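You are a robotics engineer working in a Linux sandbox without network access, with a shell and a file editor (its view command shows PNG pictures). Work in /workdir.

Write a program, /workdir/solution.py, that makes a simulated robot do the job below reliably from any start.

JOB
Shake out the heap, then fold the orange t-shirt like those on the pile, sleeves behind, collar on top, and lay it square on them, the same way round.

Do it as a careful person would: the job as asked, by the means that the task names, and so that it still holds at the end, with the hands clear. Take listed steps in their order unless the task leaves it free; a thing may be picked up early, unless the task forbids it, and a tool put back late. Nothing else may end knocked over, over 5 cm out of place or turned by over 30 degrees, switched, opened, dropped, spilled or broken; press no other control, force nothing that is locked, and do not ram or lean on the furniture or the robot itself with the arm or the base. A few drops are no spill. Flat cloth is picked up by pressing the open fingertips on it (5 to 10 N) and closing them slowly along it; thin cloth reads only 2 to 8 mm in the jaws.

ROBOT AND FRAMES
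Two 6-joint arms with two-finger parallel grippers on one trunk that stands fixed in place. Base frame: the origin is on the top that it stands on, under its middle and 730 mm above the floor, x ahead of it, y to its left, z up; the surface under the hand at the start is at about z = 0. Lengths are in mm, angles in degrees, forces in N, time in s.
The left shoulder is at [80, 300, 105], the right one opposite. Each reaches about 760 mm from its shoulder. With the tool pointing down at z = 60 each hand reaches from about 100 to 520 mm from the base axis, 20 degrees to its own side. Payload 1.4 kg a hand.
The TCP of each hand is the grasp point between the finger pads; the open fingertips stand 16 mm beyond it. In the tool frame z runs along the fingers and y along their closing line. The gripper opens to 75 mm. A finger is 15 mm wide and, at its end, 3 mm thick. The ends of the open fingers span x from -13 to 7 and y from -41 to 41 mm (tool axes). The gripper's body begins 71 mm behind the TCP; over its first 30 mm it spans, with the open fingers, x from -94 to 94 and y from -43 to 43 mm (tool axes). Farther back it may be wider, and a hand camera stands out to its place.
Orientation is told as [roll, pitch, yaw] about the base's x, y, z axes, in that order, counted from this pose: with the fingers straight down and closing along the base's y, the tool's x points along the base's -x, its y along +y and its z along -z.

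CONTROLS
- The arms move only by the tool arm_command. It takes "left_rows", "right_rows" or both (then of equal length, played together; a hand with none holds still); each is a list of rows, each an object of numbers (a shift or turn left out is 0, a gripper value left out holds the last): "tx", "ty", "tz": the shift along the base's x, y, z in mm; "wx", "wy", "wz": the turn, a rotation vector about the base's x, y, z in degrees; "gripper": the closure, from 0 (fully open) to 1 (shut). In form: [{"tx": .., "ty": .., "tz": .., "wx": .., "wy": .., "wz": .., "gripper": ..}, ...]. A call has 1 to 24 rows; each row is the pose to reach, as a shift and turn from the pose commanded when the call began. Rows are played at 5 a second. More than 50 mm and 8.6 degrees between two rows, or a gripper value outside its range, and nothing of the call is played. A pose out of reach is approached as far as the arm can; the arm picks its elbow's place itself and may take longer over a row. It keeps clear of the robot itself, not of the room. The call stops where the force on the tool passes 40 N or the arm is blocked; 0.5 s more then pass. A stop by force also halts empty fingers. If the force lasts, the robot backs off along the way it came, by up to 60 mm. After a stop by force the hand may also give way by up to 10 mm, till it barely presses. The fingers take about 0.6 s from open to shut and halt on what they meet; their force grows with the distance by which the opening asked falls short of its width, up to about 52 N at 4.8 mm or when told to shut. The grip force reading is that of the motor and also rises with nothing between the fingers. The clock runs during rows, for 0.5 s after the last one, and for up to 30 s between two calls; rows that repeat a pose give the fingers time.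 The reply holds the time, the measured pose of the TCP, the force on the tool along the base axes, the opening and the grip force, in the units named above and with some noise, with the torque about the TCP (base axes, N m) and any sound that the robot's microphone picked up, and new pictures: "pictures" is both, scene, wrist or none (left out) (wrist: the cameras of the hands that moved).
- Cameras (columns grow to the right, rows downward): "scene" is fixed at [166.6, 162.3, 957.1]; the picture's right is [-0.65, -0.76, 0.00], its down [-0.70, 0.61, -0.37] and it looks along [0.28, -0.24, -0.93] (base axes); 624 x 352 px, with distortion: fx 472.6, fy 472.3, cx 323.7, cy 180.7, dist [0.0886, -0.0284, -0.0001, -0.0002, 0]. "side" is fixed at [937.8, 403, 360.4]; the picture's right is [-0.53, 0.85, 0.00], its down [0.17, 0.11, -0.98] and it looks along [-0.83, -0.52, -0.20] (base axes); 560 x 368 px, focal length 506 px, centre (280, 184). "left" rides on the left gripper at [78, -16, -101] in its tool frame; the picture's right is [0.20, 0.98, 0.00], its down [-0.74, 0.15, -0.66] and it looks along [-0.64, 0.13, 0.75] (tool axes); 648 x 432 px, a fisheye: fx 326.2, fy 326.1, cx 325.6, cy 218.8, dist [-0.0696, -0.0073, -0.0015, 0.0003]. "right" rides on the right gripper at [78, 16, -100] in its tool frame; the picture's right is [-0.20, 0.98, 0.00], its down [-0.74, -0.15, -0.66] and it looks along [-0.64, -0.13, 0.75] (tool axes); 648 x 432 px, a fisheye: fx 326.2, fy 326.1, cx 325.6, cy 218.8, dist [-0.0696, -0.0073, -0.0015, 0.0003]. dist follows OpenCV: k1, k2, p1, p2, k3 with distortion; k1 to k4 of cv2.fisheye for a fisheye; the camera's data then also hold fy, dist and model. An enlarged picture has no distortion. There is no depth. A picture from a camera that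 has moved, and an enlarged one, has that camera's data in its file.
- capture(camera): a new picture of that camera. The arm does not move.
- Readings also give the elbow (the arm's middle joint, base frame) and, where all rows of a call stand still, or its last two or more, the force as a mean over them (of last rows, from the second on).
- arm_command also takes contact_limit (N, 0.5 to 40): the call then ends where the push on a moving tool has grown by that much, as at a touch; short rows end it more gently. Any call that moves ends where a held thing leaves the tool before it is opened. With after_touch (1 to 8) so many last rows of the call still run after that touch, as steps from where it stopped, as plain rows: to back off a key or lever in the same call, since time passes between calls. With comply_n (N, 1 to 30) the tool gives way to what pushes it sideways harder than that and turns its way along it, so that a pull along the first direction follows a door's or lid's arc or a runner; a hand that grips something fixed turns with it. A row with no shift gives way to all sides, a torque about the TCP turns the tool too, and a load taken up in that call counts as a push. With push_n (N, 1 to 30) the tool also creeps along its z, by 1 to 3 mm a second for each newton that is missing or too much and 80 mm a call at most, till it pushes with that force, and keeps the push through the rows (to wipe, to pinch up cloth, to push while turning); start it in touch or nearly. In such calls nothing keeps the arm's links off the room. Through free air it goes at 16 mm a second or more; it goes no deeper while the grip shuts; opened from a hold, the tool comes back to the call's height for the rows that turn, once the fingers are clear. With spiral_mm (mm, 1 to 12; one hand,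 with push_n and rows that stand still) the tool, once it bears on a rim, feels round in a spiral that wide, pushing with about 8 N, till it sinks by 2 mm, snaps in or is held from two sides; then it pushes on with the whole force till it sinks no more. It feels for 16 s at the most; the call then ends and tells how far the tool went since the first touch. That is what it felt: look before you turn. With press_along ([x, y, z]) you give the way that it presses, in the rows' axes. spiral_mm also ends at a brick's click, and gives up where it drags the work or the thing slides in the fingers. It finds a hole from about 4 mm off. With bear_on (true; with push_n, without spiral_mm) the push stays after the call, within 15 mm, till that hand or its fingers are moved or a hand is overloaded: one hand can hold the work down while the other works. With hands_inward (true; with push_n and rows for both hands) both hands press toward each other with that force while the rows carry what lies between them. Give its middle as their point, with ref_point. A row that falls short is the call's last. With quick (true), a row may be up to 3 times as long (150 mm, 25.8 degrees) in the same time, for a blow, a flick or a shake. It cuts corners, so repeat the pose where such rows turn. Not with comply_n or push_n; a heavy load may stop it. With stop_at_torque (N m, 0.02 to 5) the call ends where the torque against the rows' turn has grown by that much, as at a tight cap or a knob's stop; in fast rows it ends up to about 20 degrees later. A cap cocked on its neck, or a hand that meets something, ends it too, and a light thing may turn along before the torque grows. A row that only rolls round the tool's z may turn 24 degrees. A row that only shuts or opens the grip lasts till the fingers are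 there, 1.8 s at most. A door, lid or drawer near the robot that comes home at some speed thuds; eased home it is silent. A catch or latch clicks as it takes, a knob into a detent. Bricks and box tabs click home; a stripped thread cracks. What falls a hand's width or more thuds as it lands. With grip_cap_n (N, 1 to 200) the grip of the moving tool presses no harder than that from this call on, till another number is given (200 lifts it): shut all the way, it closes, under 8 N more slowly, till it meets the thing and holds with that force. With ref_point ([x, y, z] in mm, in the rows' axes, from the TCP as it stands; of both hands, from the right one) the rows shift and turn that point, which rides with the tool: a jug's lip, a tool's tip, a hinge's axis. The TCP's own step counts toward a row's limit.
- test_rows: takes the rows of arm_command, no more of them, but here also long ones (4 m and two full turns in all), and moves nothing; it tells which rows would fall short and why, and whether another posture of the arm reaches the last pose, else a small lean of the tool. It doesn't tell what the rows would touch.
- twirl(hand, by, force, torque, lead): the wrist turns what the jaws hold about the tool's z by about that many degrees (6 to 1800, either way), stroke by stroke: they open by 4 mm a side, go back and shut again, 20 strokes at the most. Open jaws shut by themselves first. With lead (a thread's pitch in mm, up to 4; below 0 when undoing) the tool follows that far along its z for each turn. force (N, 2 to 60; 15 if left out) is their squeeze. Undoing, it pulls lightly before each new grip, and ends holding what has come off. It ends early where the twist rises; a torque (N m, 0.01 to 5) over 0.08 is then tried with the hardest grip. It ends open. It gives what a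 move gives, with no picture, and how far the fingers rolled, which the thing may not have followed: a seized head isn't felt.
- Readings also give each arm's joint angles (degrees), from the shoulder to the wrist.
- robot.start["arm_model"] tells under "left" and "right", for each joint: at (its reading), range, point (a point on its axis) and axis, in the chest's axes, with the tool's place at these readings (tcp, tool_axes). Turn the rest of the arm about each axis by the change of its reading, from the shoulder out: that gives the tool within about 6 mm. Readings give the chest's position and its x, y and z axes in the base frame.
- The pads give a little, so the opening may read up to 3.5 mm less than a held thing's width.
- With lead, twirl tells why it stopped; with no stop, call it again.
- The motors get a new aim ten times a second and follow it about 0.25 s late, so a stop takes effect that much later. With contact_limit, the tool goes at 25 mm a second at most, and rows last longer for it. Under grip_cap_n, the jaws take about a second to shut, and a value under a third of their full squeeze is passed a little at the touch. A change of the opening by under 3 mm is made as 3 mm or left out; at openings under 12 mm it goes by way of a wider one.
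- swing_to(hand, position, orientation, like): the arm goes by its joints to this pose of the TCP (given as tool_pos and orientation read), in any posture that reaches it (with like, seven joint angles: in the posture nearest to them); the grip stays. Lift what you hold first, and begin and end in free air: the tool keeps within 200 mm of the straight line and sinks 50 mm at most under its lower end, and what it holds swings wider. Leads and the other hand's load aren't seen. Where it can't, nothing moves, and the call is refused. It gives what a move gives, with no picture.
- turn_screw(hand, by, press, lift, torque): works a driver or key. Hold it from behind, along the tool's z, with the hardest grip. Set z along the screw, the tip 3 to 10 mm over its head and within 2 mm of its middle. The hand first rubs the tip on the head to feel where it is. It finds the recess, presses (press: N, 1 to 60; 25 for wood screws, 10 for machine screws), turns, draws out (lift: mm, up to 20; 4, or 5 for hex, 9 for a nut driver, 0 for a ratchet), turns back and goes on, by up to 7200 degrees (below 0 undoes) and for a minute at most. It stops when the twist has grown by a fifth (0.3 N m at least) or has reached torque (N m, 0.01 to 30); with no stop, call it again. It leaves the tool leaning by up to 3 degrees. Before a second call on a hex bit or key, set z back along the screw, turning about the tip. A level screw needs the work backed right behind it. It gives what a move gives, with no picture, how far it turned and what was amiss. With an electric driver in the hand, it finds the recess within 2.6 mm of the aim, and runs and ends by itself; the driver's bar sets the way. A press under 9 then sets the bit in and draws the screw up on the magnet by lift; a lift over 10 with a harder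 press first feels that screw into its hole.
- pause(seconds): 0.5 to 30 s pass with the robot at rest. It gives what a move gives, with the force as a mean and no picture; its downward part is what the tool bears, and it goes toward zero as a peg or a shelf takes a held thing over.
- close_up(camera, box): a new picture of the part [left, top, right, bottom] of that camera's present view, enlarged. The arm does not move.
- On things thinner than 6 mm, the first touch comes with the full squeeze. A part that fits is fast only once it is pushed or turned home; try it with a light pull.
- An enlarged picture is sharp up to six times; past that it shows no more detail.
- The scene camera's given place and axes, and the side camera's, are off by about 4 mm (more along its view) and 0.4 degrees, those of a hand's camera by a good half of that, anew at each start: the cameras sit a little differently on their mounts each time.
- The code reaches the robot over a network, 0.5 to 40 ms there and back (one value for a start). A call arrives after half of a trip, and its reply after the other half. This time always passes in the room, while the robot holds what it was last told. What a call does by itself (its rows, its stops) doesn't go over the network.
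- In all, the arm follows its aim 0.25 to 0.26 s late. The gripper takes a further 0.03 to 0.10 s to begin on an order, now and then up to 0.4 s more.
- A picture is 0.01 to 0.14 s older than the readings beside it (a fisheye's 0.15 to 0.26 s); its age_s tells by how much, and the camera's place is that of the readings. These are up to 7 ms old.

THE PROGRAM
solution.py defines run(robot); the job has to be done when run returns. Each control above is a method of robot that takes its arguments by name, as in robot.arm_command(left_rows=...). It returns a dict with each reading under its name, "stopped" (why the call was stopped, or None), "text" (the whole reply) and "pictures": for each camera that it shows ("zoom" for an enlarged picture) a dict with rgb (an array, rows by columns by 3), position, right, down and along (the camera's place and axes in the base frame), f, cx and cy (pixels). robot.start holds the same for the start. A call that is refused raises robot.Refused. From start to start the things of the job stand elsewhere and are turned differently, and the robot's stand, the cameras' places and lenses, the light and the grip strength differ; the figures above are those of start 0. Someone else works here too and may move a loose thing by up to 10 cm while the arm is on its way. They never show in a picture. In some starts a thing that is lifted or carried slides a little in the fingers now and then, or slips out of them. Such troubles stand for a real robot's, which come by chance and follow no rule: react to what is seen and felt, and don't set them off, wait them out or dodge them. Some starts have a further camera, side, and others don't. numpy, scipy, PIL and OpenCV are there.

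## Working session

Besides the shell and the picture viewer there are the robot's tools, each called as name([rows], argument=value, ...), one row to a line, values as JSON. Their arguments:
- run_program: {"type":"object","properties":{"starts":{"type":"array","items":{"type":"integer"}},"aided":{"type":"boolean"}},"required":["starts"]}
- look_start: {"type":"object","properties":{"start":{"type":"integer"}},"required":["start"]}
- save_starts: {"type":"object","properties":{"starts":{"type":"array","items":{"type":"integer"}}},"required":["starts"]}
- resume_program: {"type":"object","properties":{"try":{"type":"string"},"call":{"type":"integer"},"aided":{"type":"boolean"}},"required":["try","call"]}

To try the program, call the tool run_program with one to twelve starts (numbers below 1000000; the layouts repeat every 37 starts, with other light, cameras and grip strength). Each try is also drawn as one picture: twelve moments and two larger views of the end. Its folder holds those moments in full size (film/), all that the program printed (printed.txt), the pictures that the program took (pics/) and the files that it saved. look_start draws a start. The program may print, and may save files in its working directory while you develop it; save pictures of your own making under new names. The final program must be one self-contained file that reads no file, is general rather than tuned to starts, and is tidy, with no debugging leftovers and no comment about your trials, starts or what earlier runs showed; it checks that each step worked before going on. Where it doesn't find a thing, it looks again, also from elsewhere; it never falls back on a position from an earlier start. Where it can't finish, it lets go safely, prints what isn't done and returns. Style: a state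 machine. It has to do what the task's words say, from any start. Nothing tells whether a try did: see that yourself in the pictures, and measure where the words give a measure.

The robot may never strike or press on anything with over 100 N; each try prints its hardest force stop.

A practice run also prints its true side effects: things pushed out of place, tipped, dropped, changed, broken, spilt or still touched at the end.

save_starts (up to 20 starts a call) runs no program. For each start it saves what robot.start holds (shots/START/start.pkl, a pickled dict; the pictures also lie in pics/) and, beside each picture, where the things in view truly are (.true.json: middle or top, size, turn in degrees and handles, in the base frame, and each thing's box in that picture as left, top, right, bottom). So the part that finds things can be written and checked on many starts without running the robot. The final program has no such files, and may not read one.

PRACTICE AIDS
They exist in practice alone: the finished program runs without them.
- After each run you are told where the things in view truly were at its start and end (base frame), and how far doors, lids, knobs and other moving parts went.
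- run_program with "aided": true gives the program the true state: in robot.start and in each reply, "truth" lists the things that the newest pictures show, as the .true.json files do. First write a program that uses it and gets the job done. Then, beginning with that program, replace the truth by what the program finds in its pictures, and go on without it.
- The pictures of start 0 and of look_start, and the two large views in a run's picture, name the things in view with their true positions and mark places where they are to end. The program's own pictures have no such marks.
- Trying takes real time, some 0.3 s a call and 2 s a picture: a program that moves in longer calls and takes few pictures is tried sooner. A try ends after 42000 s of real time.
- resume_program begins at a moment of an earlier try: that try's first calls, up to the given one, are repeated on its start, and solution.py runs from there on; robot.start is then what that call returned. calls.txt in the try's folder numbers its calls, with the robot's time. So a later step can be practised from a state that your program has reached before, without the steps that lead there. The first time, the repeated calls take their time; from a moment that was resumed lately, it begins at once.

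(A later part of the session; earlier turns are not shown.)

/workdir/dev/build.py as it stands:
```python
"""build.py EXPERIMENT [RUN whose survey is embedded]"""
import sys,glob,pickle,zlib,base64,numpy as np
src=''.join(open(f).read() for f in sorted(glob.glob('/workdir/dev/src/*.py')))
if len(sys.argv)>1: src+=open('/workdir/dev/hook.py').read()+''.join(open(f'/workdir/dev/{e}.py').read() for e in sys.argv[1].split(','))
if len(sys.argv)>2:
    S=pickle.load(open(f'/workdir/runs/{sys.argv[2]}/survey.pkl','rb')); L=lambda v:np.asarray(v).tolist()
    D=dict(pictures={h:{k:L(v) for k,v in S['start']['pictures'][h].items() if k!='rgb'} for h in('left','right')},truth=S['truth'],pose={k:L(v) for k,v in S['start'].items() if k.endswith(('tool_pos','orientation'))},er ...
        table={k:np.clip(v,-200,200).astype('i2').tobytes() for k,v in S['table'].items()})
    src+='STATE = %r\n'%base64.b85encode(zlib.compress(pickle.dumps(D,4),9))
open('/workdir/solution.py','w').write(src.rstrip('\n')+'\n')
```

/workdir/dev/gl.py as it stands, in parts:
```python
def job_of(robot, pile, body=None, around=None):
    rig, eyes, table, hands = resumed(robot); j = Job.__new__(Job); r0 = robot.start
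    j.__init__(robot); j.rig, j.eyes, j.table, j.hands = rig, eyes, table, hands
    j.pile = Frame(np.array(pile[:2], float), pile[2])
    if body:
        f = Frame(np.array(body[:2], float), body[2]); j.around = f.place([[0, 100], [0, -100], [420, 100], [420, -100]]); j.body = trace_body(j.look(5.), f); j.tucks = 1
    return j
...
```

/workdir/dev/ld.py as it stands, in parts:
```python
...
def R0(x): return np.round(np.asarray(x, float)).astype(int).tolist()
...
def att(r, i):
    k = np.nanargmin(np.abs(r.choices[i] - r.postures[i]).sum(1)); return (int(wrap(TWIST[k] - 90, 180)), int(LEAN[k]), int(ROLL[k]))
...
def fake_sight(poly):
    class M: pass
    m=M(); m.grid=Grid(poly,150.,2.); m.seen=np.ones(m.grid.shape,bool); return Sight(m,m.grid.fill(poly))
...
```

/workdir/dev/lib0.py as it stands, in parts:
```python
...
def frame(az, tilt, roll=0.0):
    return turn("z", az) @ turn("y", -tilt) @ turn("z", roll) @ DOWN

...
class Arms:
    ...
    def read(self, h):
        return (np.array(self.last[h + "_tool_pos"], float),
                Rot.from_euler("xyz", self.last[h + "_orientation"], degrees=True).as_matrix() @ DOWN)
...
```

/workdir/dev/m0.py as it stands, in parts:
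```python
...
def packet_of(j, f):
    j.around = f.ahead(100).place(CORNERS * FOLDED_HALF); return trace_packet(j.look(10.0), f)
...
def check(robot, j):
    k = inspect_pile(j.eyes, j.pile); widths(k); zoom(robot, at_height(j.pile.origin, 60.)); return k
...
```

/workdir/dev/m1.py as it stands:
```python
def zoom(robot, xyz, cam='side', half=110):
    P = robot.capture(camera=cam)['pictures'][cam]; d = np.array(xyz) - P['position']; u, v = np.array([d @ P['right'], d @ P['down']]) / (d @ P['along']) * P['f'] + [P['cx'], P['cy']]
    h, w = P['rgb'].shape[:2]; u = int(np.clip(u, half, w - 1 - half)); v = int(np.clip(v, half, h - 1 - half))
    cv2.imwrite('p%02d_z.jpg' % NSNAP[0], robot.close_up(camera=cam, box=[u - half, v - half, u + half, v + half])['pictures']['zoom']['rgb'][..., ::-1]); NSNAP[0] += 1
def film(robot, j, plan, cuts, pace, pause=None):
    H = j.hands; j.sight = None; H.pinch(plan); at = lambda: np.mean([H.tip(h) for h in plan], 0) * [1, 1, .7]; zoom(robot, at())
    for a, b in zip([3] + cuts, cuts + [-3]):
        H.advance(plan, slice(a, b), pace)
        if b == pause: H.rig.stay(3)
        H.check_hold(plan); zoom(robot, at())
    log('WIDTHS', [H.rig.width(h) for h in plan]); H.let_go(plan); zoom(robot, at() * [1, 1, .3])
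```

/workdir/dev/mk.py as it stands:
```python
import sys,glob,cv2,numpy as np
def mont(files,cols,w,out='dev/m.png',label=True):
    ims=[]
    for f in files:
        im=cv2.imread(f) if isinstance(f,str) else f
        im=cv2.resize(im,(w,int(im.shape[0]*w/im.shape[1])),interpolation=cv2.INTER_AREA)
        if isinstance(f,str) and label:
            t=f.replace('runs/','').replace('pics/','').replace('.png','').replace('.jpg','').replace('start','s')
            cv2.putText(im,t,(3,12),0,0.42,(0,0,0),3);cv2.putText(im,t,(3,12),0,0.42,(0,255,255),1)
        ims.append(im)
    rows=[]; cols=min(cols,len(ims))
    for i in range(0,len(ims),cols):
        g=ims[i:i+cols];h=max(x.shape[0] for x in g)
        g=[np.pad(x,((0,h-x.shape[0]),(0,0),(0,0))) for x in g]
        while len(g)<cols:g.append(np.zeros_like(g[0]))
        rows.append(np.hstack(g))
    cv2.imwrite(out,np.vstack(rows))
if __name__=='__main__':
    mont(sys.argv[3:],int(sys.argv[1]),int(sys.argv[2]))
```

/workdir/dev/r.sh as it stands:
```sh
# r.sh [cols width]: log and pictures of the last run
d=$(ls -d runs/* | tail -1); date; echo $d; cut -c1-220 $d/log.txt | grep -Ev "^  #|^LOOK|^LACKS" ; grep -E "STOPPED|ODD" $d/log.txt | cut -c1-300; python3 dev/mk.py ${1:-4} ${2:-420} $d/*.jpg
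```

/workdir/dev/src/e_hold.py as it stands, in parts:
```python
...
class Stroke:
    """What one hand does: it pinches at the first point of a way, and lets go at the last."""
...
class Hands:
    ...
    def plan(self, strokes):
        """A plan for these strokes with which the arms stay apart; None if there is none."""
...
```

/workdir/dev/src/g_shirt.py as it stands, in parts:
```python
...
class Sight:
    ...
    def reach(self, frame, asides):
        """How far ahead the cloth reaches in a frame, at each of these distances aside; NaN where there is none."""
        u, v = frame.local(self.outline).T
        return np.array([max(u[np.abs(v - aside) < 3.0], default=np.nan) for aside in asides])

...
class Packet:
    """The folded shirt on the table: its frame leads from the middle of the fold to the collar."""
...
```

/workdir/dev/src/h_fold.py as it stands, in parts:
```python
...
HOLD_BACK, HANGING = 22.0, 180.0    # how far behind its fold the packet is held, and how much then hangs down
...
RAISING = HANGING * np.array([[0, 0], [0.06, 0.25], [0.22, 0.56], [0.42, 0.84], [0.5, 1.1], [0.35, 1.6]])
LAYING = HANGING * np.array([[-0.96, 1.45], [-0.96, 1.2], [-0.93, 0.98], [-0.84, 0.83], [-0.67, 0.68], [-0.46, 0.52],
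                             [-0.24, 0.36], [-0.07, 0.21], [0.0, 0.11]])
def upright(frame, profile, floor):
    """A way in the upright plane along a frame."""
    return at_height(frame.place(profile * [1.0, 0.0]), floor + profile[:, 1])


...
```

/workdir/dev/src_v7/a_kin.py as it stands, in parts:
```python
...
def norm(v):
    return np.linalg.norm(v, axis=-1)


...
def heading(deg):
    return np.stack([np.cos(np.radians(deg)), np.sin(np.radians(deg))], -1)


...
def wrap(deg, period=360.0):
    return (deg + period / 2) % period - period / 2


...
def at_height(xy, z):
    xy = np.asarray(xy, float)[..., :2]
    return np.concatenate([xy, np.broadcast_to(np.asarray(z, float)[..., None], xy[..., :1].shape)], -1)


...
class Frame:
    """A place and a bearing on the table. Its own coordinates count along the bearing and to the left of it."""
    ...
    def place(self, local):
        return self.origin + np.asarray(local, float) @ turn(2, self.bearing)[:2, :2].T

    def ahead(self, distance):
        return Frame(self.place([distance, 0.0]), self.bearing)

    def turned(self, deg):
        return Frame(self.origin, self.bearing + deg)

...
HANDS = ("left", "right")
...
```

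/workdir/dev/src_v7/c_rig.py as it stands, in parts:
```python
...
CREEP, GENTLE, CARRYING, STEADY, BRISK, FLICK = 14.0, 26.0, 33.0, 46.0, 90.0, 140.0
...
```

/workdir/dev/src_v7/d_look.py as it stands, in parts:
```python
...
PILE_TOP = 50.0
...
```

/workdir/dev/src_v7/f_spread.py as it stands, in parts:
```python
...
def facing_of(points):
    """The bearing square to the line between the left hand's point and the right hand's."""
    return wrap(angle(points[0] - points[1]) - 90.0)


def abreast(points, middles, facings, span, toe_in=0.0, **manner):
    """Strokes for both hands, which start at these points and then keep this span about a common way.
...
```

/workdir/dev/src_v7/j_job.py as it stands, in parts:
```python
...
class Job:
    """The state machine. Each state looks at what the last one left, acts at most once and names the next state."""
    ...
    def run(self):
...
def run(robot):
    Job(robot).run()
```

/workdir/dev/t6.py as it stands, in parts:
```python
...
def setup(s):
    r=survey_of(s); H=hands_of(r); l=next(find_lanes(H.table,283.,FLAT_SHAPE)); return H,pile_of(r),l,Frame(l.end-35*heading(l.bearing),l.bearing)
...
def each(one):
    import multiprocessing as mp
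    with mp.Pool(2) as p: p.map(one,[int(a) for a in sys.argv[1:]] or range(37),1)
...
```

```bash
cd /workdir && cat > dev/m3.py <<'E'
def plan_tray(hands, packet, pile, hang, inset=26., opening=66., slant=6., press=8., wipe=30., low=12., pitch=20., back=55., high=135., **manner):
    sides = [packet.frame.ahead(hang).turned(deg) for deg in (-90.0, 90.0)]
    points = at_height([side.place([packet.sight.reach(side, [0.0])[0] - inset, 0.0]) for side in sides], 3.0)
    raised = upright(Frame(points.mean(0)[:2], facing_of(points)), np.array([[0, 3.], [10, 35], [30, 75], [45, 110]]), 0.)
    laid = upright(pile.ahead(packet.length / 2 - hang), np.array([[-back, high], [-.7 * back, high - 28], [-.3 * back, 80], [0, PILE_TOP + low]]), 0.)
    way = np.vstack([raised, np.linspace(at_height(raised[-1], high), laid[0], 5)[1:-1], laid]); n = np.arange(len(way))
    facings = np.interp(n, [3, 7], [facing_of(points), pile.bearing])
    for leeway in (5.0, 20.0):
        strokes = abreast(points, way, facings, norm(points[0] - points[1]), toe_in=90.0, slant=slant, leeway=leeway, opening=opening, press=press, strictness=30., **manner)
        for side, stroke in zip((1, -1), strokes.values()):
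            stroke.wipe = at_height(-wipe * heading(stroke.across[-1]), 0.0); stroke.bank = side * np.interp(n, [0, 4], [-pitch / 2, pitch / 2])
        if plan := hands.plan(strokes): return plan
E
cat > dev/t38.py <<'E'
exec(open('/workdir/dev/t6.py').read().split("if __name__")[0]); exec(open('/workdir/dev/m3.py').read())
def one(s):
    H,pile,l,f=setup(s); g=f.ahead(180).turned(180); P=Packet(fake_sight(g.place([[0,95],[0,-95],[220,-90],[220,90]])),g,220.,190.)
    if pile.origin[0]<250: return
    p=plan_tray(H,P,pile,135.)
    print(s,R0(l.end),int(l.bearing),R0(pile.origin),int(pile.bearing),p and [' '.join('%d/%d/%d'%att(p[h],i) for i in (2,4,7,9,12)) for h in HANDS],flush=True)
each(one)
E
time python3 dev/t38.py | sort -n
```

```text
0 [240, -320] 24 [431, 169] 19 None
1 [220, -290] 18 [438, 166] 9 ['15/10/0 15/10/-15 15/10/-15 15/10/-15 15/10/-15', '0/-20/0 0/-20/0 0/-20/0 0/-20/0 0/-20/0']
2 [210, -250] 12 [410, 173] 21 ['0/0/0 0/0/-15 0/0/-15 0/0/-15 0/0/-15', '0/0/0 0/0/0 0/0/0 0/-20/0 0/-20/0']
3 [260, -320] 30 [471, 174] -23 None
5 [240, -280] 24 [483, 217] 11 ['0/0/0 0/0/-15 0/0/-15 0/0/-15 0/0/-15', '0/-30/0 0/-30/0 0/-30/0 0/-30/0 0/-30/0']
7 [190, -260] 12 [372, 154] 1 ['0/0/0 0/0/-15 0/0/-15 0/0/-15 0/0/-15', '0/10/0 0/10/0 0/0/0 0/0/0 0/0/0']
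8 [210, -290] 18 [421, 155] 9 ['15/10/0 15/10/-15 15/10/-15 15/10/-15 15/10/-15', '0/-10/0 0/-10/0 0/-10/0 0/-10/0 0/-10/0']
9 [170, -20] -18 [343, 277] 1 ['0/0/0 0/0/0 0/0/0 0/0/0 0/0/0', '0/-10/0 0/-10/0 0/-10/15 0/-10/15 0/-10/15']
10 [280, -390] 36 [520, 101] 4 None
11 [190, -260] 12 [400, 144] 0 ['0/0/0 0/0/-15 0/0/-15 0/0/-15 0/0/-15', '0/20/0 0/10/0 0/0/0 0/0/0 0/0/0']
12 [210, -230] 12 [388, 208] 29 ['0/-20/0 0/-30/0 0/-30/0 0/-30/0 0/-30/0', '0/0/0 0/0/0 0/0/0 0/-20/0 0/-20/0']
13 [250, -280] 30 [473, 203] -22 ['0/20/0 0/20/-15 0/0/-15 0/-10/-15 0/-10/-15', '0/-20/0 0/-20/0 0/-20/0 0/-20/15 0/-20/15']
14 [220, -290] 18 [412, 163] 21 ['15/10/0 15/10/-15 15/10/-15 15/10/-15 15/10/-15', '0/-20/0 0/-20/0 0/-20/0 0/-20/0 0/-20/0']
15 [190, -220] 12 [393, 203] 3 ['0/0/0 0/0/-15 0/0/-15 0/0/-15 0/0/-15', '0/10/0 0/10/0 0/0/0 0/-20/0 0/-20/0']
16 [190, -230] 12 [345, 210] -8 ['0/0/0 0/0/-15 0/0/-15 0/0/-15 0/0/-15', '0/20/0 0/10/0 0/10/0 0/10/15 0/10/15']
18 [180, -200] 12 [334, 204] 10 ['0/0/0 0/0/0 0/0/0 0/0/0 0/0/0', '0/20/0 0/10/0 0/10/15 0/10/15 0/10/15']
19 [250, -260] 30 [460, 240] -2 ['0/0/0 0/0/-15 0/0/-15 0/0/-15 0/0/-15', '0/-20/0 0/-20/0 0/-20/0 0/-20/15 0/-20/15']
20 [200, -250] 12 [402, 173] 7 ['0/0/0 0/0/-15 0/0/-15 0/0/-15 0/0/-15', '0/10/0 0/10/0 0/0/0 0/-10/0 0/-10/0']
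21 [260, -310] 30 [442, 193] 8 ['15/-30/0 15/-20/15 30/0/0 45/20/0 45/20/0', '-15/-10/0 -15/-10/0 -15/-10/15 -15/-10/15 -15/-10/15']
22 [210, -320] 18 [405, 89] -29 None
23 [200, -260] 12 [387, 140] 10 ['0/0/0 0/0/-15 0/0/-15 0/0/-15 0/0/-15', '0/0/0 0/0/0 0/0/0 0/-10/0 0/-10/0']
24 [230, -270] 24 [461, 231] 13 ['0/0/0 0/0/-15 0/0/-15 0/0/-15 0/0/-15', '0/-30/0 0/-30/0 0/-30/0 0/-30/0 0/-30/0']
26 [200, -260] 18 [388, 196] 7 ['0/0/0 0/0/-15 0/0/-15 0/0/-15 0/0/-15', '0/10/0 0/10/0 0/0/0 0/-10/0 0/-10/0']
27 [220, -250] 24 [391, 245] -13 ['0/10/0 0/10/-15 0/0/-15 0/0/-15 0/0/-15', '0/-10/0 0/-10/0 0/-10/0 0/-10/15 0/-10/15']
28 [200, -250] 18 [370, 227] -11 ['0/0/0 0/0/-15 0/0/-15 0/0/-15 0/0/-15', '0/10/0 0/10/0 0/10/0 0/10/15 0/10/15']
29 [220, -220] 24 [454, 267] -5 ['0/0/0 0/0/-15 0/0/-15 0/0/-15 0/0/-15', '0/0/0 0/0/0 0/0/0 0/0/30 0/0/30']
31 [230, -240] 24 [430, 248] 2 ['0/0/0 0/0/-15 0/0/-15 0/0/-15 0/0/-15', '0/-10/0 0/-10/0 0/-10/0 0/-20/15 0/-20/15']
33 [270, -330] 30 [515, 145] -11 None
34 [230, -290] 30 [476, 175] -12 ['0/10/0 0/10/-15 0/0/-15 0/-10/-15 0/-10/-15', '0/-10/0 0/-10/0 0/-10/0 0/-10/15 0/-10/15']
35 [190, -250] 12 [326, 158] 25 ['0/0/0 0/0/-15 0/0/-15 0/0/-15 0/0/-15', '0/20/0 0/10/0 0/0/0 0/0/0 0/0/0']
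36 [260, -300] 30 [456, 201] 3 None
real	0m58.976s
user	1m53.466s
sys	0m2.472s
```

```bash
cd /workdir && cat > dev/m2.py <<'E'

def main(robot):
    if robot.start['time_s'] < 1: return Job(robot).run()
    j = job_of(robot, (474, 202, -23)); p = packet_of(j, Frame(np.array([345., -209.]), 213.2))
    film(robot, j, plan_tray(j.hands, p, j.pile, 140.), [6, 10, 12], CARRYING); check(robot, j)
E
python3 dev/build.py m0,m3,trace,gl,x1,m1,m2 045_start13
```

```text
(no output)
```

resume_program(try="047_start13", call=191, aided=true)

```text
start 13: the program ran to its end; ended at 334 s after 38 calls; force stops 0; side effects: none; picture: runs/056_start13/film.png
truly, at the start (base frame, mm): orange t-shirt middle [435.0, -253.0, 31.0], its own corners (two of the hem, then the upper outer ends) [[502.0, -254.0, 2.0], [447.0, -255.0, 2.0], [406.0, -156.0, 1.0], [487.0, -331.0, 1.0]], the middle of its top edge [333.0, -238.0, 2.0], 21% lying open; folded blue t-shirt middle [473.0, 203.0, 39.0], turned 66.0 degrees; folded white t-shirt middle [479.0, 206.0, 18.0], turned 63.0 degrees; linen board middle [476.0, 207.0, 4.0], turned 65.0 degrees; small wash basket middle [151.0, -614.0, 33.0], turned 93.0 degrees
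truly, at the end (base frame, mm): orange t-shirt middle [488.0, 196.0, 65.0], its own corners (two of the hem, then the upper outer ends) [[432.0, 197.0, 53.0], [483.0, 234.0, 57.0], [471.0, 184.0, 72.0], [507.0, 177.0, 56.0]], the middle of its top edge [360.0, 241.0, 48.0], 30% lying open; folded blue t-shirt middle [473.0, 203.0, 39.0], turned 66.0 degrees; folded white t-shirt middle [479.0, 206.0, 18.0], turned 63.0 degrees; linen board middle [476.0, 207.0, 4.0], turned 65.0 degrees; small wash basket middle [151.0, -614.0, 33.0], turned 93.0 degrees
```

```bash
cd /workdir && sh dev/r.sh 5 340
```

```text
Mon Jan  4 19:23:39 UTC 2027
runs/056_start13
PACKET [348, -213] 212.3 [237, 202] fill 0.90
PINCH [('l', (0, 10, 0), (0, -20, -15), 17.3), ('r', (0, -20, 0), (0, -20, 15), 5.6)]
WIDTHS [8.2, 7.4]
OVERHANG far,left,near,right [-2, 10, 17, 6] b [2, 7, 6, 1] skew 0 fill 0.87 collar -9 4.0 flaw 0.68 True 93.0
NOTE sides [102, 99, 93, 87, 83] [95, 94, 99, 99, 94]
```

View /workdir/dev/m.png

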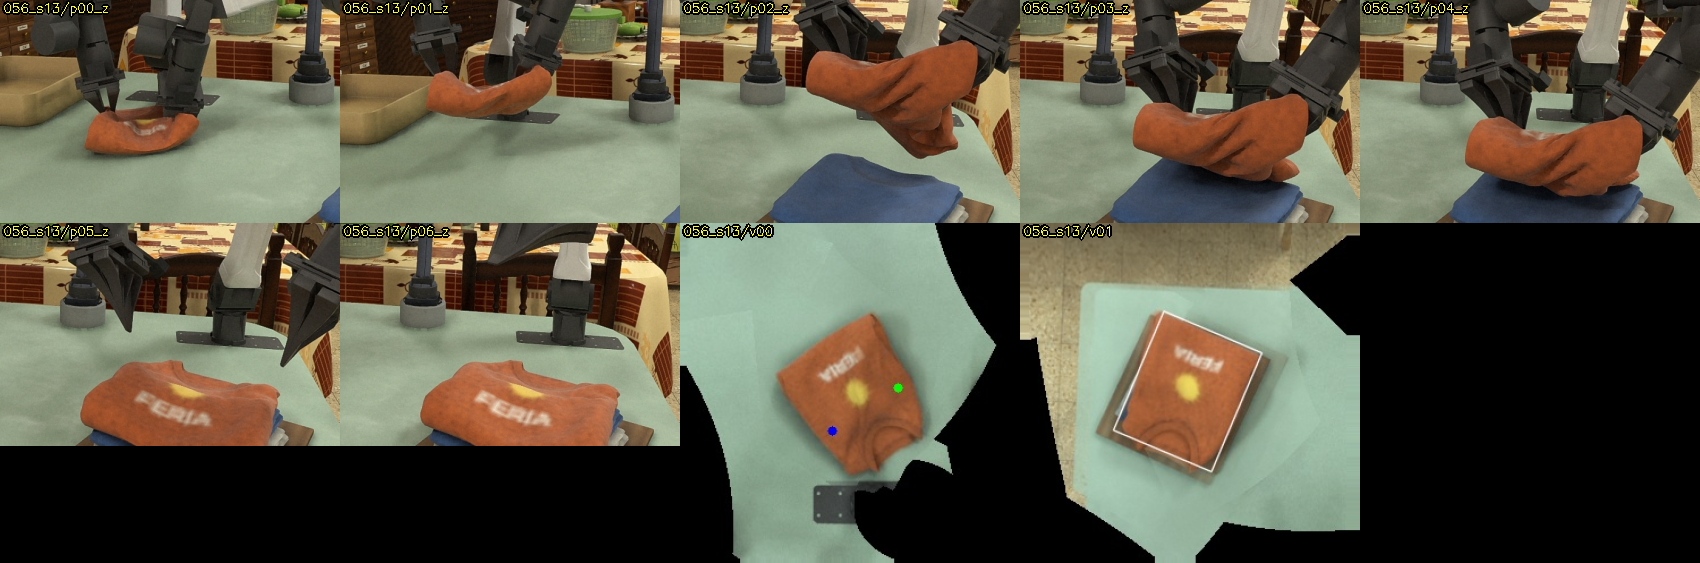

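```bash
cd /workdir && cat >> dev/m3.py <<'E'
def plan_side(hands, packet, pile, hand, side, hang, inset=26., opening=66., slants=(6, 6, 6, 6), press=8., wipe=30., low=12.):
    f = packet.frame.ahead(hang).turned(-90. * side); edge = packet.sight.reach(f, [0.0])[0]; k = (packet.width - 35) / HANGING
    raised = upright(f.ahead(edge - inset).turned(180.), k * RAISING, 3.)
    g = pile.ahead(packet.length / 2 - hang + 6).turned(90. * side).ahead(edge - inset)
    laid = upright(g, k * LAYING, PILE_TOP); laid[-1, 2] = PILE_TOP + low
    way = np.vstack([raised, np.linspace(raised[-1], laid[0], 4)[1:-1], laid]); n = np.arange(len(way))
    across = f.bearing + 180 + np.interp(n, [5, 8], [0, wrap(g.bearing - f.bearing)])
    return hands.plan({hand: Stroke(way, across, 5., slant=np.interp(n, [0, 4, 10, 16], slants), opening=opening, press=press, strictness=10., wipe=at_height(wipe * heading(g.bearing), 0.))})
E
cat > dev/m2.py <<'E'

def main(robot):
    if robot.start['time_s'] < 1: return Job(robot).run()
    j = job_of(robot, (474, 202, -23)); p = packet_of(j, Frame(np.array([345., -209.]), 213.2))
    film(robot, j, plan_side(j.hands, p, j.pile, 'right', -1, 125.), [5, 8, 12, 15, 17], CARRYING, 12); check(robot, j)
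E
python3 dev/build.py m0,m3,trace,gl,x1,m1,m2 045_start13
```

```text
(no output)
```

resume_program(try="047_start13", call=191, aided=true)

```text
start 13: the program ran to its end; ended at 336 s after 44 calls; force stops 0; side effects: none; picture: runs/057_start13/film.png
truly, at the start (base frame, mm): orange t-shirt middle [435.0, -253.0, 31.0], its own corners (two of the hem, then the upper outer ends) [[502.0, -254.0, 2.0], [447.0, -255.0, 2.0], [406.0, -156.0, 1.0], [487.0, -331.0, 1.0]], the middle of its top edge [333.0, -238.0, 2.0], 21% lying open; folded blue t-shirt middle [473.0, 203.0, 39.0], turned 66.0 degrees; folded white t-shirt middle [479.0, 206.0, 18.0], turned 63.0 degrees; linen board middle [476.0, 207.0, 4.0], turned 65.0 degrees; small wash basket middle [151.0, -614.0, 33.0], turned 93.0 degrees
truly, at the end (base frame, mm): orange t-shirt middle [483.0, 216.0, 64.0], its own corners (two of the hem, then the upper outer ends) [[424.0, 195.0, 56.0], [475.0, 321.0, 47.0], [463.0, 307.0, 50.0], [510.0, 180.0, 86.0]], the middle of its top edge [418.0, 236.0, 51.0], 26% lying open; folded blue t-shirt middle [473.0, 203.0, 39.0], turned 66.0 degrees; folded white t-shirt middle [479.0, 206.0, 18.0], turned 63.0 degrees; linen board middle [476.0, 207.0, 4.0], turned 65.0 degrees; small wash basket middle [151.0, -614.0, 33.0], turned 93.0 degrees
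```

```bash
cd /workdir && sh dev/r.sh 6 300
```

```text
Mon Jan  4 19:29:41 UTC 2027
runs/057_start13
PACKET [348, -213] 212.4 [238, 202] fill 0.90
PINCH [('r', (0, -20, 0), (0, -20, 45), 30.7)]
WIDTHS [8.2]
OVERHANG far,left,near,right [-28, 52, -16, 10] b [9, 6, 10, 3] skew -1 fill 0.80 collar -12 5.6 flaw 2.46 False 103.0
NOTE sides [3, 132, 143, 139, 135] [76, 96, 102, 102, 84]
```

View /workdir/dev/m.png

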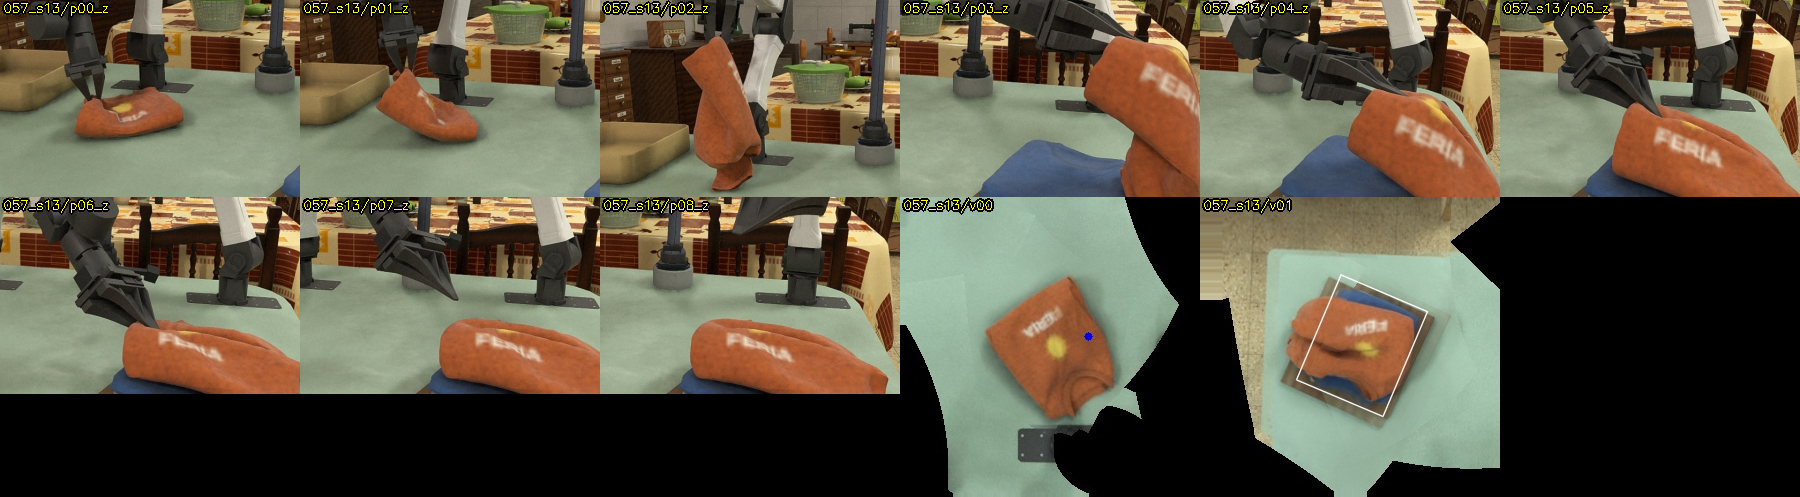

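```bash
cd /workdir && cat >> dev/m3.py <<'E'
def plan_mid(hands, packet, goal, hand, hang, across=90., opening=75., press=10., floor=0., low=8., back=50., **manner):
    raised = upright(packet.frame.ahead(hang).turned(180.), np.array([[0, 3.], [0, 40], [0, 80], [0, 120]]), 0.)
    laid = upright(goal.ahead(packet.length / 2 - hang), np.array([[-back, 120], [-back, 80], [-.5 * back, 40], [0, low]]), floor)
    way = np.vstack([raised, np.linspace(raised[-1], laid[0], 5)[1:-1], laid]); n = np.arange(len(way))
    a = packet.frame.bearing + 180 + across + np.interp(n, [3, 7], [0, wrap(goal.bearing - packet.frame.bearing - 180)])
    return hands.plan({hand: Stroke(way, a, 5., opening=opening, press=press, strictness=30., **manner)})
E
cat > dev/m2.py <<'E'

def main(robot):
    if robot.start['time_s'] < 1: return Job(robot).run()
    j = job_of(robot, (474, 202, -23)); p = packet_of(j, Frame(np.array([345., -209.]), 213.2)); g = Frame(np.array([380., -120.]), 20.)
    film(robot, j, plan_mid(j.hands, p, g, 'right', 115., smooths=True), [5, 7, 11, 13], CARRYING); packet_of(j, g.ahead(110).turned(180.)); zoom(robot, at_height(g.origin, 0.))
E
python3 dev/build.py m0,m3,trace,gl,x1,m1,m2 045_start13
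```

```text
(no output)
```

resume_program(try="047_start13", call=191, aided=true)

```text
start 13: the program ran to its end; ended at 331 s after 40 calls; force stops 0; side effects: none; picture: runs/058_start13/film.png
truly, at the start (base frame, mm): orange t-shirt middle [435.0, -253.0, 31.0], its own corners (two of the hem, then the upper outer ends) [[502.0, -254.0, 2.0], [447.0, -255.0, 2.0], [406.0, -156.0, 1.0], [487.0, -331.0, 1.0]], the middle of its top edge [333.0, -238.0, 2.0], 21% lying open; folded blue t-shirt middle [473.0, 203.0, 39.0], turned 66.0 degrees; folded white t-shirt middle [479.0, 206.0, 18.0], turned 63.0 degrees; linen board middle [476.0, 207.0, 4.0], turned 65.0 degrees; small wash basket middle [151.0, -614.0, 33.0], turned 93.0 degrees
truly, at the end (base frame, mm): orange t-shirt middle [387.0, -128.0, 19.0], its own corners (two of the hem, then the upper outer ends) [[356.0, -165.0, 21.0], [347.0, -133.0, 18.0], [380.0, -133.0, 34.0], [428.0, -120.0, 33.0]], the middle of its top edge [274.0, -174.0, 2.0], 25% lying open; folded blue t-shirt middle [473.0, 203.0, 39.0], turned 66.0 degrees; folded white t-shirt middle [479.0, 206.0, 18.0], turned 63.0 degrees; linen board middle [476.0, 207.0, 4.0], turned 65.0 degrees
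```

```bash
cd /workdir && sh dev/r.sh 6 300; sed -i "s/'right', 115., smooths/'right', 95., across=0., smooths/" dev/m2.py; python3 dev/build.py m0,m3,trace,gl,x1,m1,m2 045_start13
```

```text
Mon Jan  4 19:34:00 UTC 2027
runs/058_start13
PACKET [348, -213] 212.3 [238, 201] fill 0.90
PINCH [('r', (0, 10, 0), (0, 0, 0), 4.4)]
WIDTHS [8.2]
PACKET [466, -92] 202.6 [222, 171] fill 0.68
```

resume_program(try="047_start13", call=191, aided=true)

```text
start 13: the program ran to its end; ended at 330 s after 40 calls; force stops 0; side effects: none; picture: runs/059_start13/film.png
truly, at the start (base frame, mm): orange t-shirt middle [435.0, -253.0, 31.0], its own corners (two of the hem, then the upper outer ends) [[502.0, -254.0, 2.0], [447.0, -255.0, 2.0], [406.0, -156.0, 1.0], [487.0, -331.0, 1.0]], the middle of its top edge [333.0, -238.0, 2.0], 21% lying open; folded blue t-shirt middle [473.0, 203.0, 39.0], turned 66.0 degrees; folded white t-shirt middle [479.0, 206.0, 18.0], turned 63.0 degrees; linen board middle [476.0, 207.0, 4.0], turned 65.0 degrees; small wash basket middle [151.0, -614.0, 33.0], turned 93.0 degrees
truly, at the end (base frame, mm): orange t-shirt middle [383.0, -120.0, 19.0], its own corners (two of the hem, then the upper outer ends) [[345.0, -146.0, 8.0], [346.0, -102.0, 6.0], [383.0, -136.0, 17.0], [411.0, -125.0, 16.0]], the middle of its top edge [269.0, -159.0, 8.0], 26% lying open; folded blue t-shirt middle [473.0, 203.0, 39.0], turned 66.0 degrees; folded white t-shirt middle [479.0, 206.0, 18.0], turned 63.0 degrees; linen board middle [476.0, 207.0, 4.0], turned 65.0 degrees
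```

```bash
cd /workdir && sh dev/r.sh 6 300; python3 dev/mk.py 10 190 runs/058*/*.jpg runs/059*/*.jpg
```

```text
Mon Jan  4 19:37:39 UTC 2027
runs/059_start13
PACKET [348, -213] 212.3 [238, 201] fill 0.90
PINCH [('r', (0, 0, 0), (0, 0, 0), 0.0)]
WIDTHS [10.4]
PACKET [464, -89] 199.7 [215, 189] fill 0.77
```

View /workdir/dev/m.png

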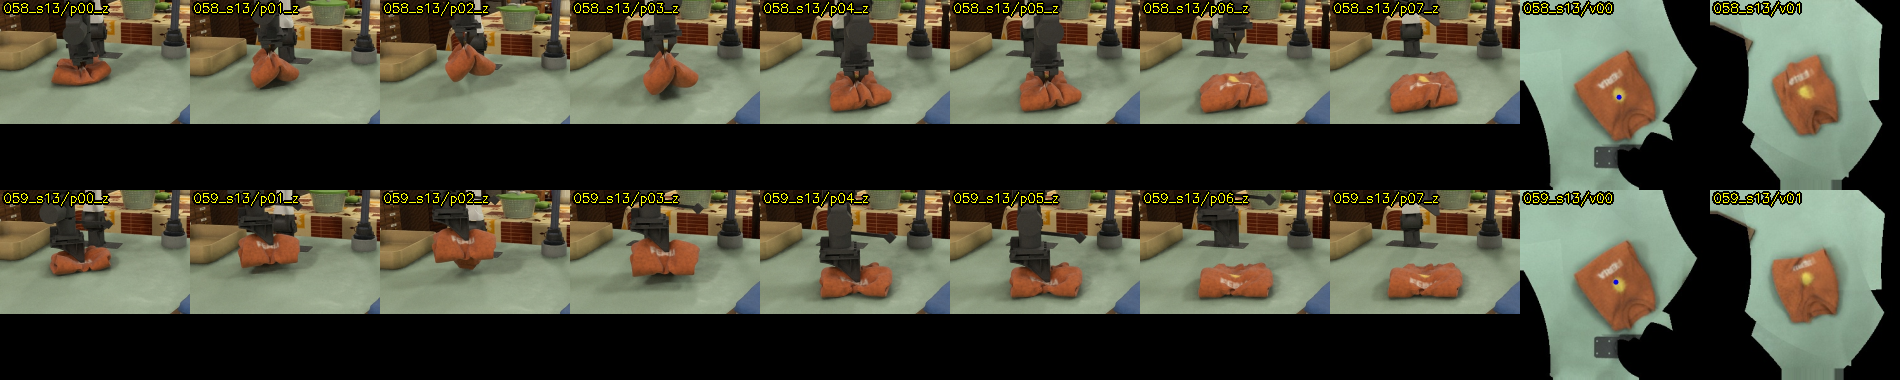

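```bash
cd /workdir && python3 dev/mk.py 4 420 runs/058*/p0[237]*.jpg runs/058*/v01.jpg runs/059*/p0[237]*.jpg runs/059*/v01.jpg
```

```text
(no output)
```

View /workdir/dev/m.png

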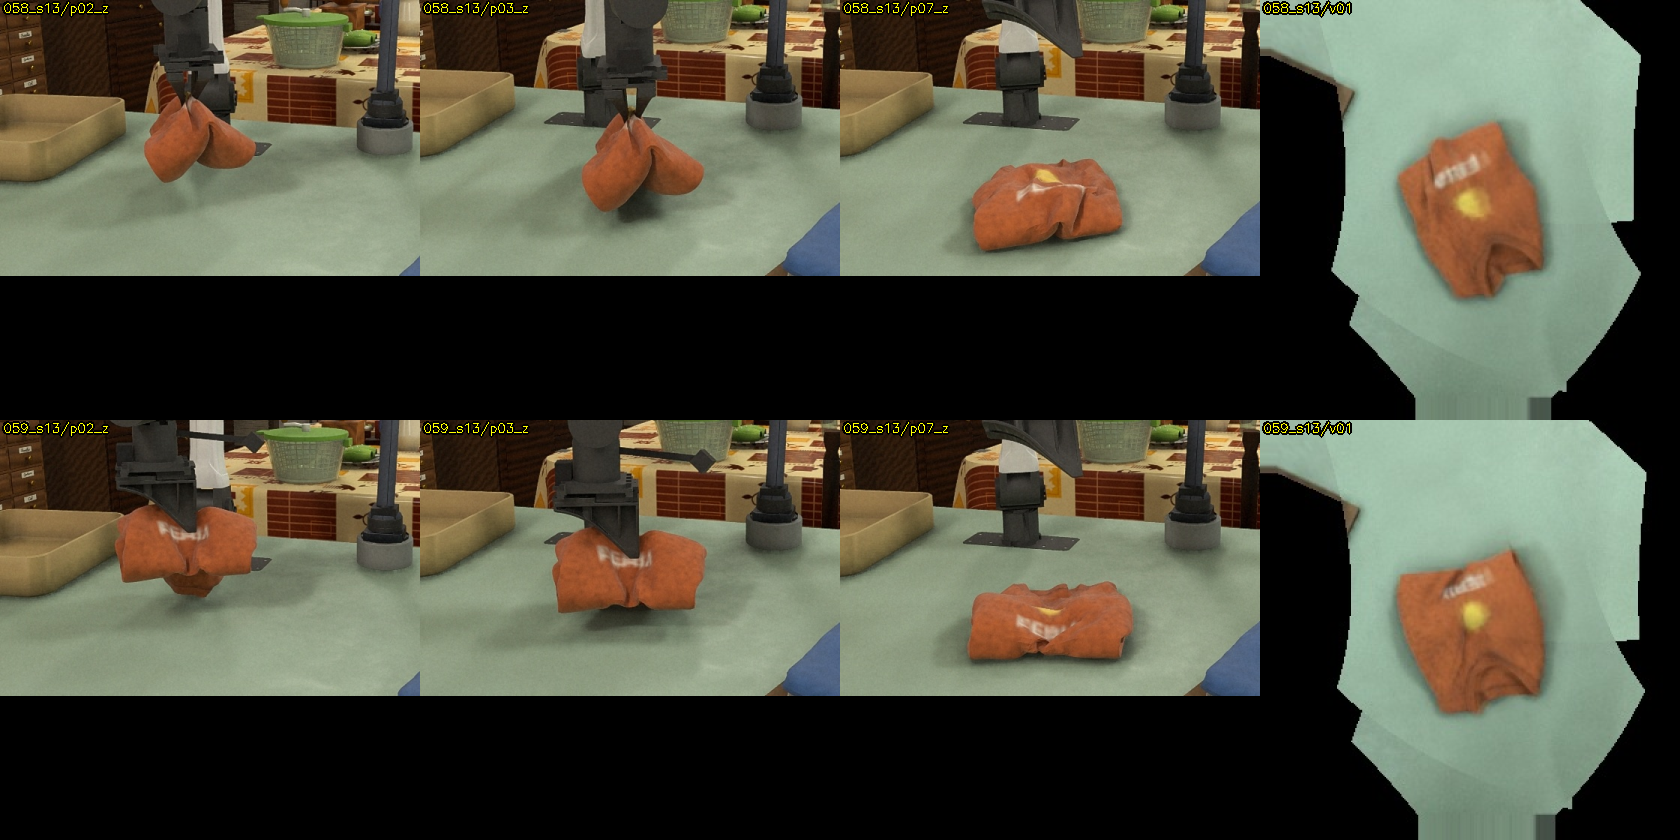

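```bash
cd /workdir && cat >> dev/m3.py <<'E'
def plan_mid(hands, packet, goal, hand, hang, across=0., opening=75., press=10., floor=0., low=8., back=50., high=120., tilt=0., **manner):
    raised = upright(packet.frame.ahead(hang).turned(180.), np.array([[0, 3.], [0, high / 3], [0, high * .66], [0, high]]), 0.)
    laid = upright(goal.ahead(packet.length / 2 - hang), np.array([[-back, high], [-back, .7 * high], [-.5 * back, .4 * high], [0, 22], [0, low]]), floor)
    way = np.vstack([raised, np.linspace(raised[-1], laid[0], 5)[1:-1], laid]); n = np.arange(len(way))
    a = packet.frame.bearing + 180 + across + np.interp(n, [3, 7], [0, wrap(goal.bearing - packet.frame.bearing - 180)])
    return hands.plan({hand: Stroke(way, a, 5., opening=opening, press=press, strictness=30., slant=np.interp(n, [0, 2, 9, 11], [0, tilt, tilt, 0]), **manner)})
E
cat > dev/m2.py <<'E'

def main(robot):
    if robot.start['time_s'] < 1: return Job(robot).run()
    j = job_of(robot, (474, 202, -23)); p = packet_of(j, Frame(np.array([345., -209.]), 213.2)); g = Frame(np.array([380., -120.]), 20.)
    film(robot, j, plan_mid(j.hands, p, g, 'right', **V), [11, 13], CARRYING); packet_of(j, g.ahead(110).turned(180.))
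V = dict(hang=68., opening=60., tilt=35., back=90., high=160., smooths=True)
E
python3 dev/build.py m0,m3,trace,gl,x1,m1,m2 045_start13
```

```text
(no output)
```

resume_program(try="047_start13", call=191, aided=true)

```text
start 13: the program ran to its end; ended at 332 s after 33 calls; force stops 0; side effects: none; picture: runs/060_start13/film.png
truly, at the start (base frame, mm): orange t-shirt middle [435.0, -253.0, 31.0], its own corners (two of the hem, then the upper outer ends) [[502.0, -254.0, 2.0], [447.0, -255.0, 2.0], [406.0, -156.0, 1.0], [487.0, -331.0, 1.0]], the middle of its top edge [333.0, -238.0, 2.0], 21% lying open; folded blue t-shirt middle [473.0, 203.0, 39.0], turned 66.0 degrees; folded white t-shirt middle [479.0, 206.0, 18.0], turned 63.0 degrees; linen board middle [476.0, 207.0, 4.0], turned 65.0 degrees; small wash basket middle [151.0, -614.0, 33.0], turned 93.0 degrees
truly, at the end (base frame, mm): orange t-shirt middle [398.0, -115.0, 17.0], its own corners (two of the hem, then the upper outer ends) [[348.0, -136.0, 12.0], [353.0, -112.0, 11.0], [393.0, -131.0, 18.0], [431.0, -111.0, 20.0]], the middle of its top edge [338.0, -170.0, 4.0], 26% lying open; folded blue t-shirt middle [473.0, 203.0, 39.0], turned 66.0 degrees; folded white t-shirt middle [479.0, 206.0, 18.0], turned 63.0 degrees; linen board middle [476.0, 207.0, 4.0], turned 65.0 degrees
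```

```bash
cd /workdir && sh dev/r.sh 6 300; echo "V = dict(hang=100., opening=52., tilt=40., back=60., high=130., smooths=True)" >> dev/m2.py; python3 dev/build.py m0,m3,trace,gl,x1,m1,m2 045_start13
```

```text
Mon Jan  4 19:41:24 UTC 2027
runs/060_start13
PACKET [347, -213] 212.5 [237, 202] fill 0.90
PINCH [('r', (0, 0, 0), (0, 0, 0), 0.0)]
WIDTHS [8.4]
PACKET [478, -77] 204.9 [212, 198] fill 0.84
```

resume_program(try="047_start13", call=191, aided=true)

```text
start 13: the program ran to its end; ended at 332 s after 33 calls; force stops 0; side effects: none; picture: runs/061_start13/film.png
truly, at the start (base frame, mm): orange t-shirt middle [435.0, -253.0, 31.0], its own corners (two of the hem, then the upper outer ends) [[502.0, -254.0, 2.0], [447.0, -255.0, 2.0], [406.0, -156.0, 1.0], [487.0, -331.0, 1.0]], the middle of its top edge [333.0, -238.0, 2.0], 21% lying open; folded blue t-shirt middle [473.0, 203.0, 39.0], turned 66.0 degrees; folded white t-shirt middle [479.0, 206.0, 18.0], turned 63.0 degrees; linen board middle [476.0, 207.0, 4.0], turned 65.0 degrees; small wash basket middle [151.0, -614.0, 33.0], turned 93.0 degrees
truly, at the end (base frame, mm): orange t-shirt middle [341.0, -152.0, 16.0], its own corners (two of the hem, then the upper outer ends) [[270.0, -252.0, 28.0], [243.0, -151.0, 27.0], [388.0, -134.0, 19.0], [387.0, -124.0, 7.0]], the middle of its top edge [280.0, -165.0, 7.0], 28% lying open; folded blue t-shirt middle [473.0, 203.0, 39.0], turned 66.0 degrees; folded white t-shirt middle [479.0, 206.0, 18.0], turned 63.0 degrees; linen board middle [476.0, 207.0, 4.0], turned 65.0 degrees
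```

```bash
cd /workdir && sh dev/r.sh 6 300; python3 dev/mk.py 5 360 runs/06[01]*/{p0[1-4]*,v01}.jpg; python3 dev/mk.py 5 360 runs/060*/{p0[1-4]*,v01}.jpg runs/061*/{p0[1-4]*,v01}.jpg
```

```text
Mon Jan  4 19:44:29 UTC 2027
runs/061_start13
PACKET [347, -213] 212.5 [237, 202] fill 0.90
PINCH [('r', (0, 0, 0), (0, 0, 0), 0.0)]
WIDTHS [6.1]
PACKET [407, -86] 226.5 [228, 190] fill 0.82
```

View /workdir/dev/m.png

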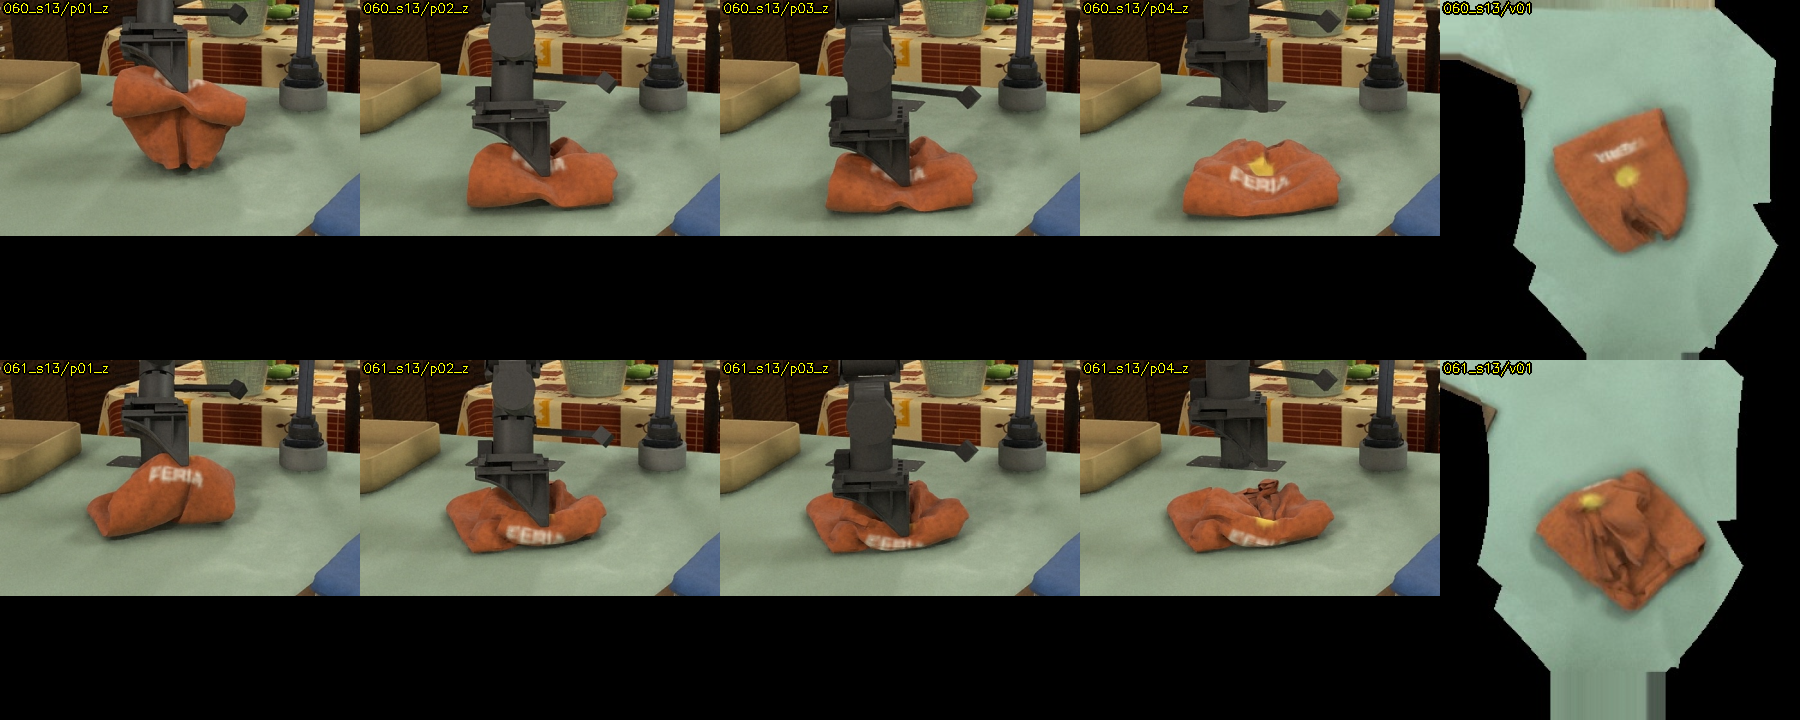

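```bash
cd /workdir && echo "V = dict(hang=100., opening=75., tilt=40., back=60., high=135., smooths=True)" >> dev/m2.py; python3 dev/build.py m0,m3,trace,gl,x1,m1,m2 045_start13
```

```text
(no output)
```

resume_program(try="047_start13", call=191, aided=true)

```text
start 13: the program ran to its end; ended at 332 s after 33 calls; force stops 0; side effects: none; picture: runs/062_start13/film.png
truly, at the start (base frame, mm): orange t-shirt middle [435.0, -253.0, 31.0], its own corners (two of the hem, then the upper outer ends) [[502.0, -254.0, 2.0], [447.0, -255.0, 2.0], [406.0, -156.0, 1.0], [487.0, -331.0, 1.0]], the middle of its top edge [333.0, -238.0, 2.0], 21% lying open; folded blue t-shirt middle [473.0, 203.0, 39.0], turned 66.0 degrees; folded white t-shirt middle [479.0, 206.0, 18.0], turned 63.0 degrees; linen board middle [476.0, 207.0, 4.0], turned 65.0 degrees; small wash basket middle [151.0, -614.0, 33.0], turned 93.0 degrees
truly, at the end (base frame, mm): orange t-shirt middle [374.0, -120.0, 22.0], its own corners (two of the hem, then the upper outer ends) [[345.0, -137.0, 13.0], [359.0, -95.0, 15.0], [381.0, -137.0, 31.0], [399.0, -125.0, 8.0]], the middle of its top edge [275.0, -120.0, 20.0], 22% lying open; folded blue t-shirt middle [473.0, 203.0, 39.0], turned 66.0 degrees; folded white t-shirt middle [479.0, 206.0, 18.0], turned 63.0 degrees; linen board middle [476.0, 207.0, 4.0], turned 65.0 degrees
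```

```bash
cd /workdir && sh dev/r.sh 6 300; echo "V = dict(hang=128., opening=75., tilt=15., back=0., high=120., smooths=True)" >> dev/m2.py; python3 dev/build.py m0,m3,trace,gl,x1,m1,m2 045_start13
```

```text
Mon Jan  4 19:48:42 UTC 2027
runs/062_start13
PACKET [348, -213] 212.3 [238, 201] fill 0.90
PINCH [('r', (0, 0, 0), (0, 0, 0), 0.0)]
WIDTHS [7.6]
PACKET [442, -97] 198.0 [188, 191] fill 0.69
```

resume_program(try="047_start13", call=191, aided=true)

```text
start 13: the program ran to its end; ended at 331 s after 33 calls; force stops 0; side effects: none; picture: runs/063_start13/film.png
truly, at the start (base frame, mm): orange t-shirt middle [435.0, -253.0, 31.0], its own corners (two of the hem, then the upper outer ends) [[502.0, -254.0, 2.0], [447.0, -255.0, 2.0], [406.0, -156.0, 1.0], [487.0, -331.0, 1.0]], the middle of its top edge [333.0, -238.0, 2.0], 21% lying open; folded blue t-shirt middle [473.0, 203.0, 39.0], turned 66.0 degrees; folded white t-shirt middle [479.0, 206.0, 18.0], turned 63.0 degrees; linen board middle [476.0, 207.0, 4.0], turned 65.0 degrees; small wash basket middle [151.0, -614.0, 33.0], turned 93.0 degrees
truly, at the end (base frame, mm): orange t-shirt middle [368.0, -125.0, 22.0], its own corners (two of the hem, then the upper outer ends) [[348.0, -145.0, 15.0], [342.0, -100.0, 22.0], [378.0, -129.0, 25.0], [389.0, -138.0, 18.0]], the middle of its top edge [299.0, -142.0, 2.0], 21% lying open; folded blue t-shirt middle [473.0, 203.0, 39.0], turned 66.0 degrees; folded white t-shirt middle [479.0, 206.0, 18.0], turned 63.0 degrees; linen board middle [476.0, 207.0, 4.0], turned 65.0 degrees
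```

```bash
cd /workdir && sh dev/r.sh 6 300; python3 dev/mk.py 5 360 runs/062*/{p0[1-4]*,v01}.jpg runs/063*/{p0[1-4]*,v01}.jpg
```

```text
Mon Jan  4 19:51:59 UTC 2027
runs/063_start13
PACKET [348, -213] 212.3 [237, 201] fill 0.90
PINCH [('r', (0, 0, 0), (0, 0, 0), 0.0)]
WIDTHS [9.9]
PACKET [435, -102] 198.0 [170, 189] fill 0.81
```

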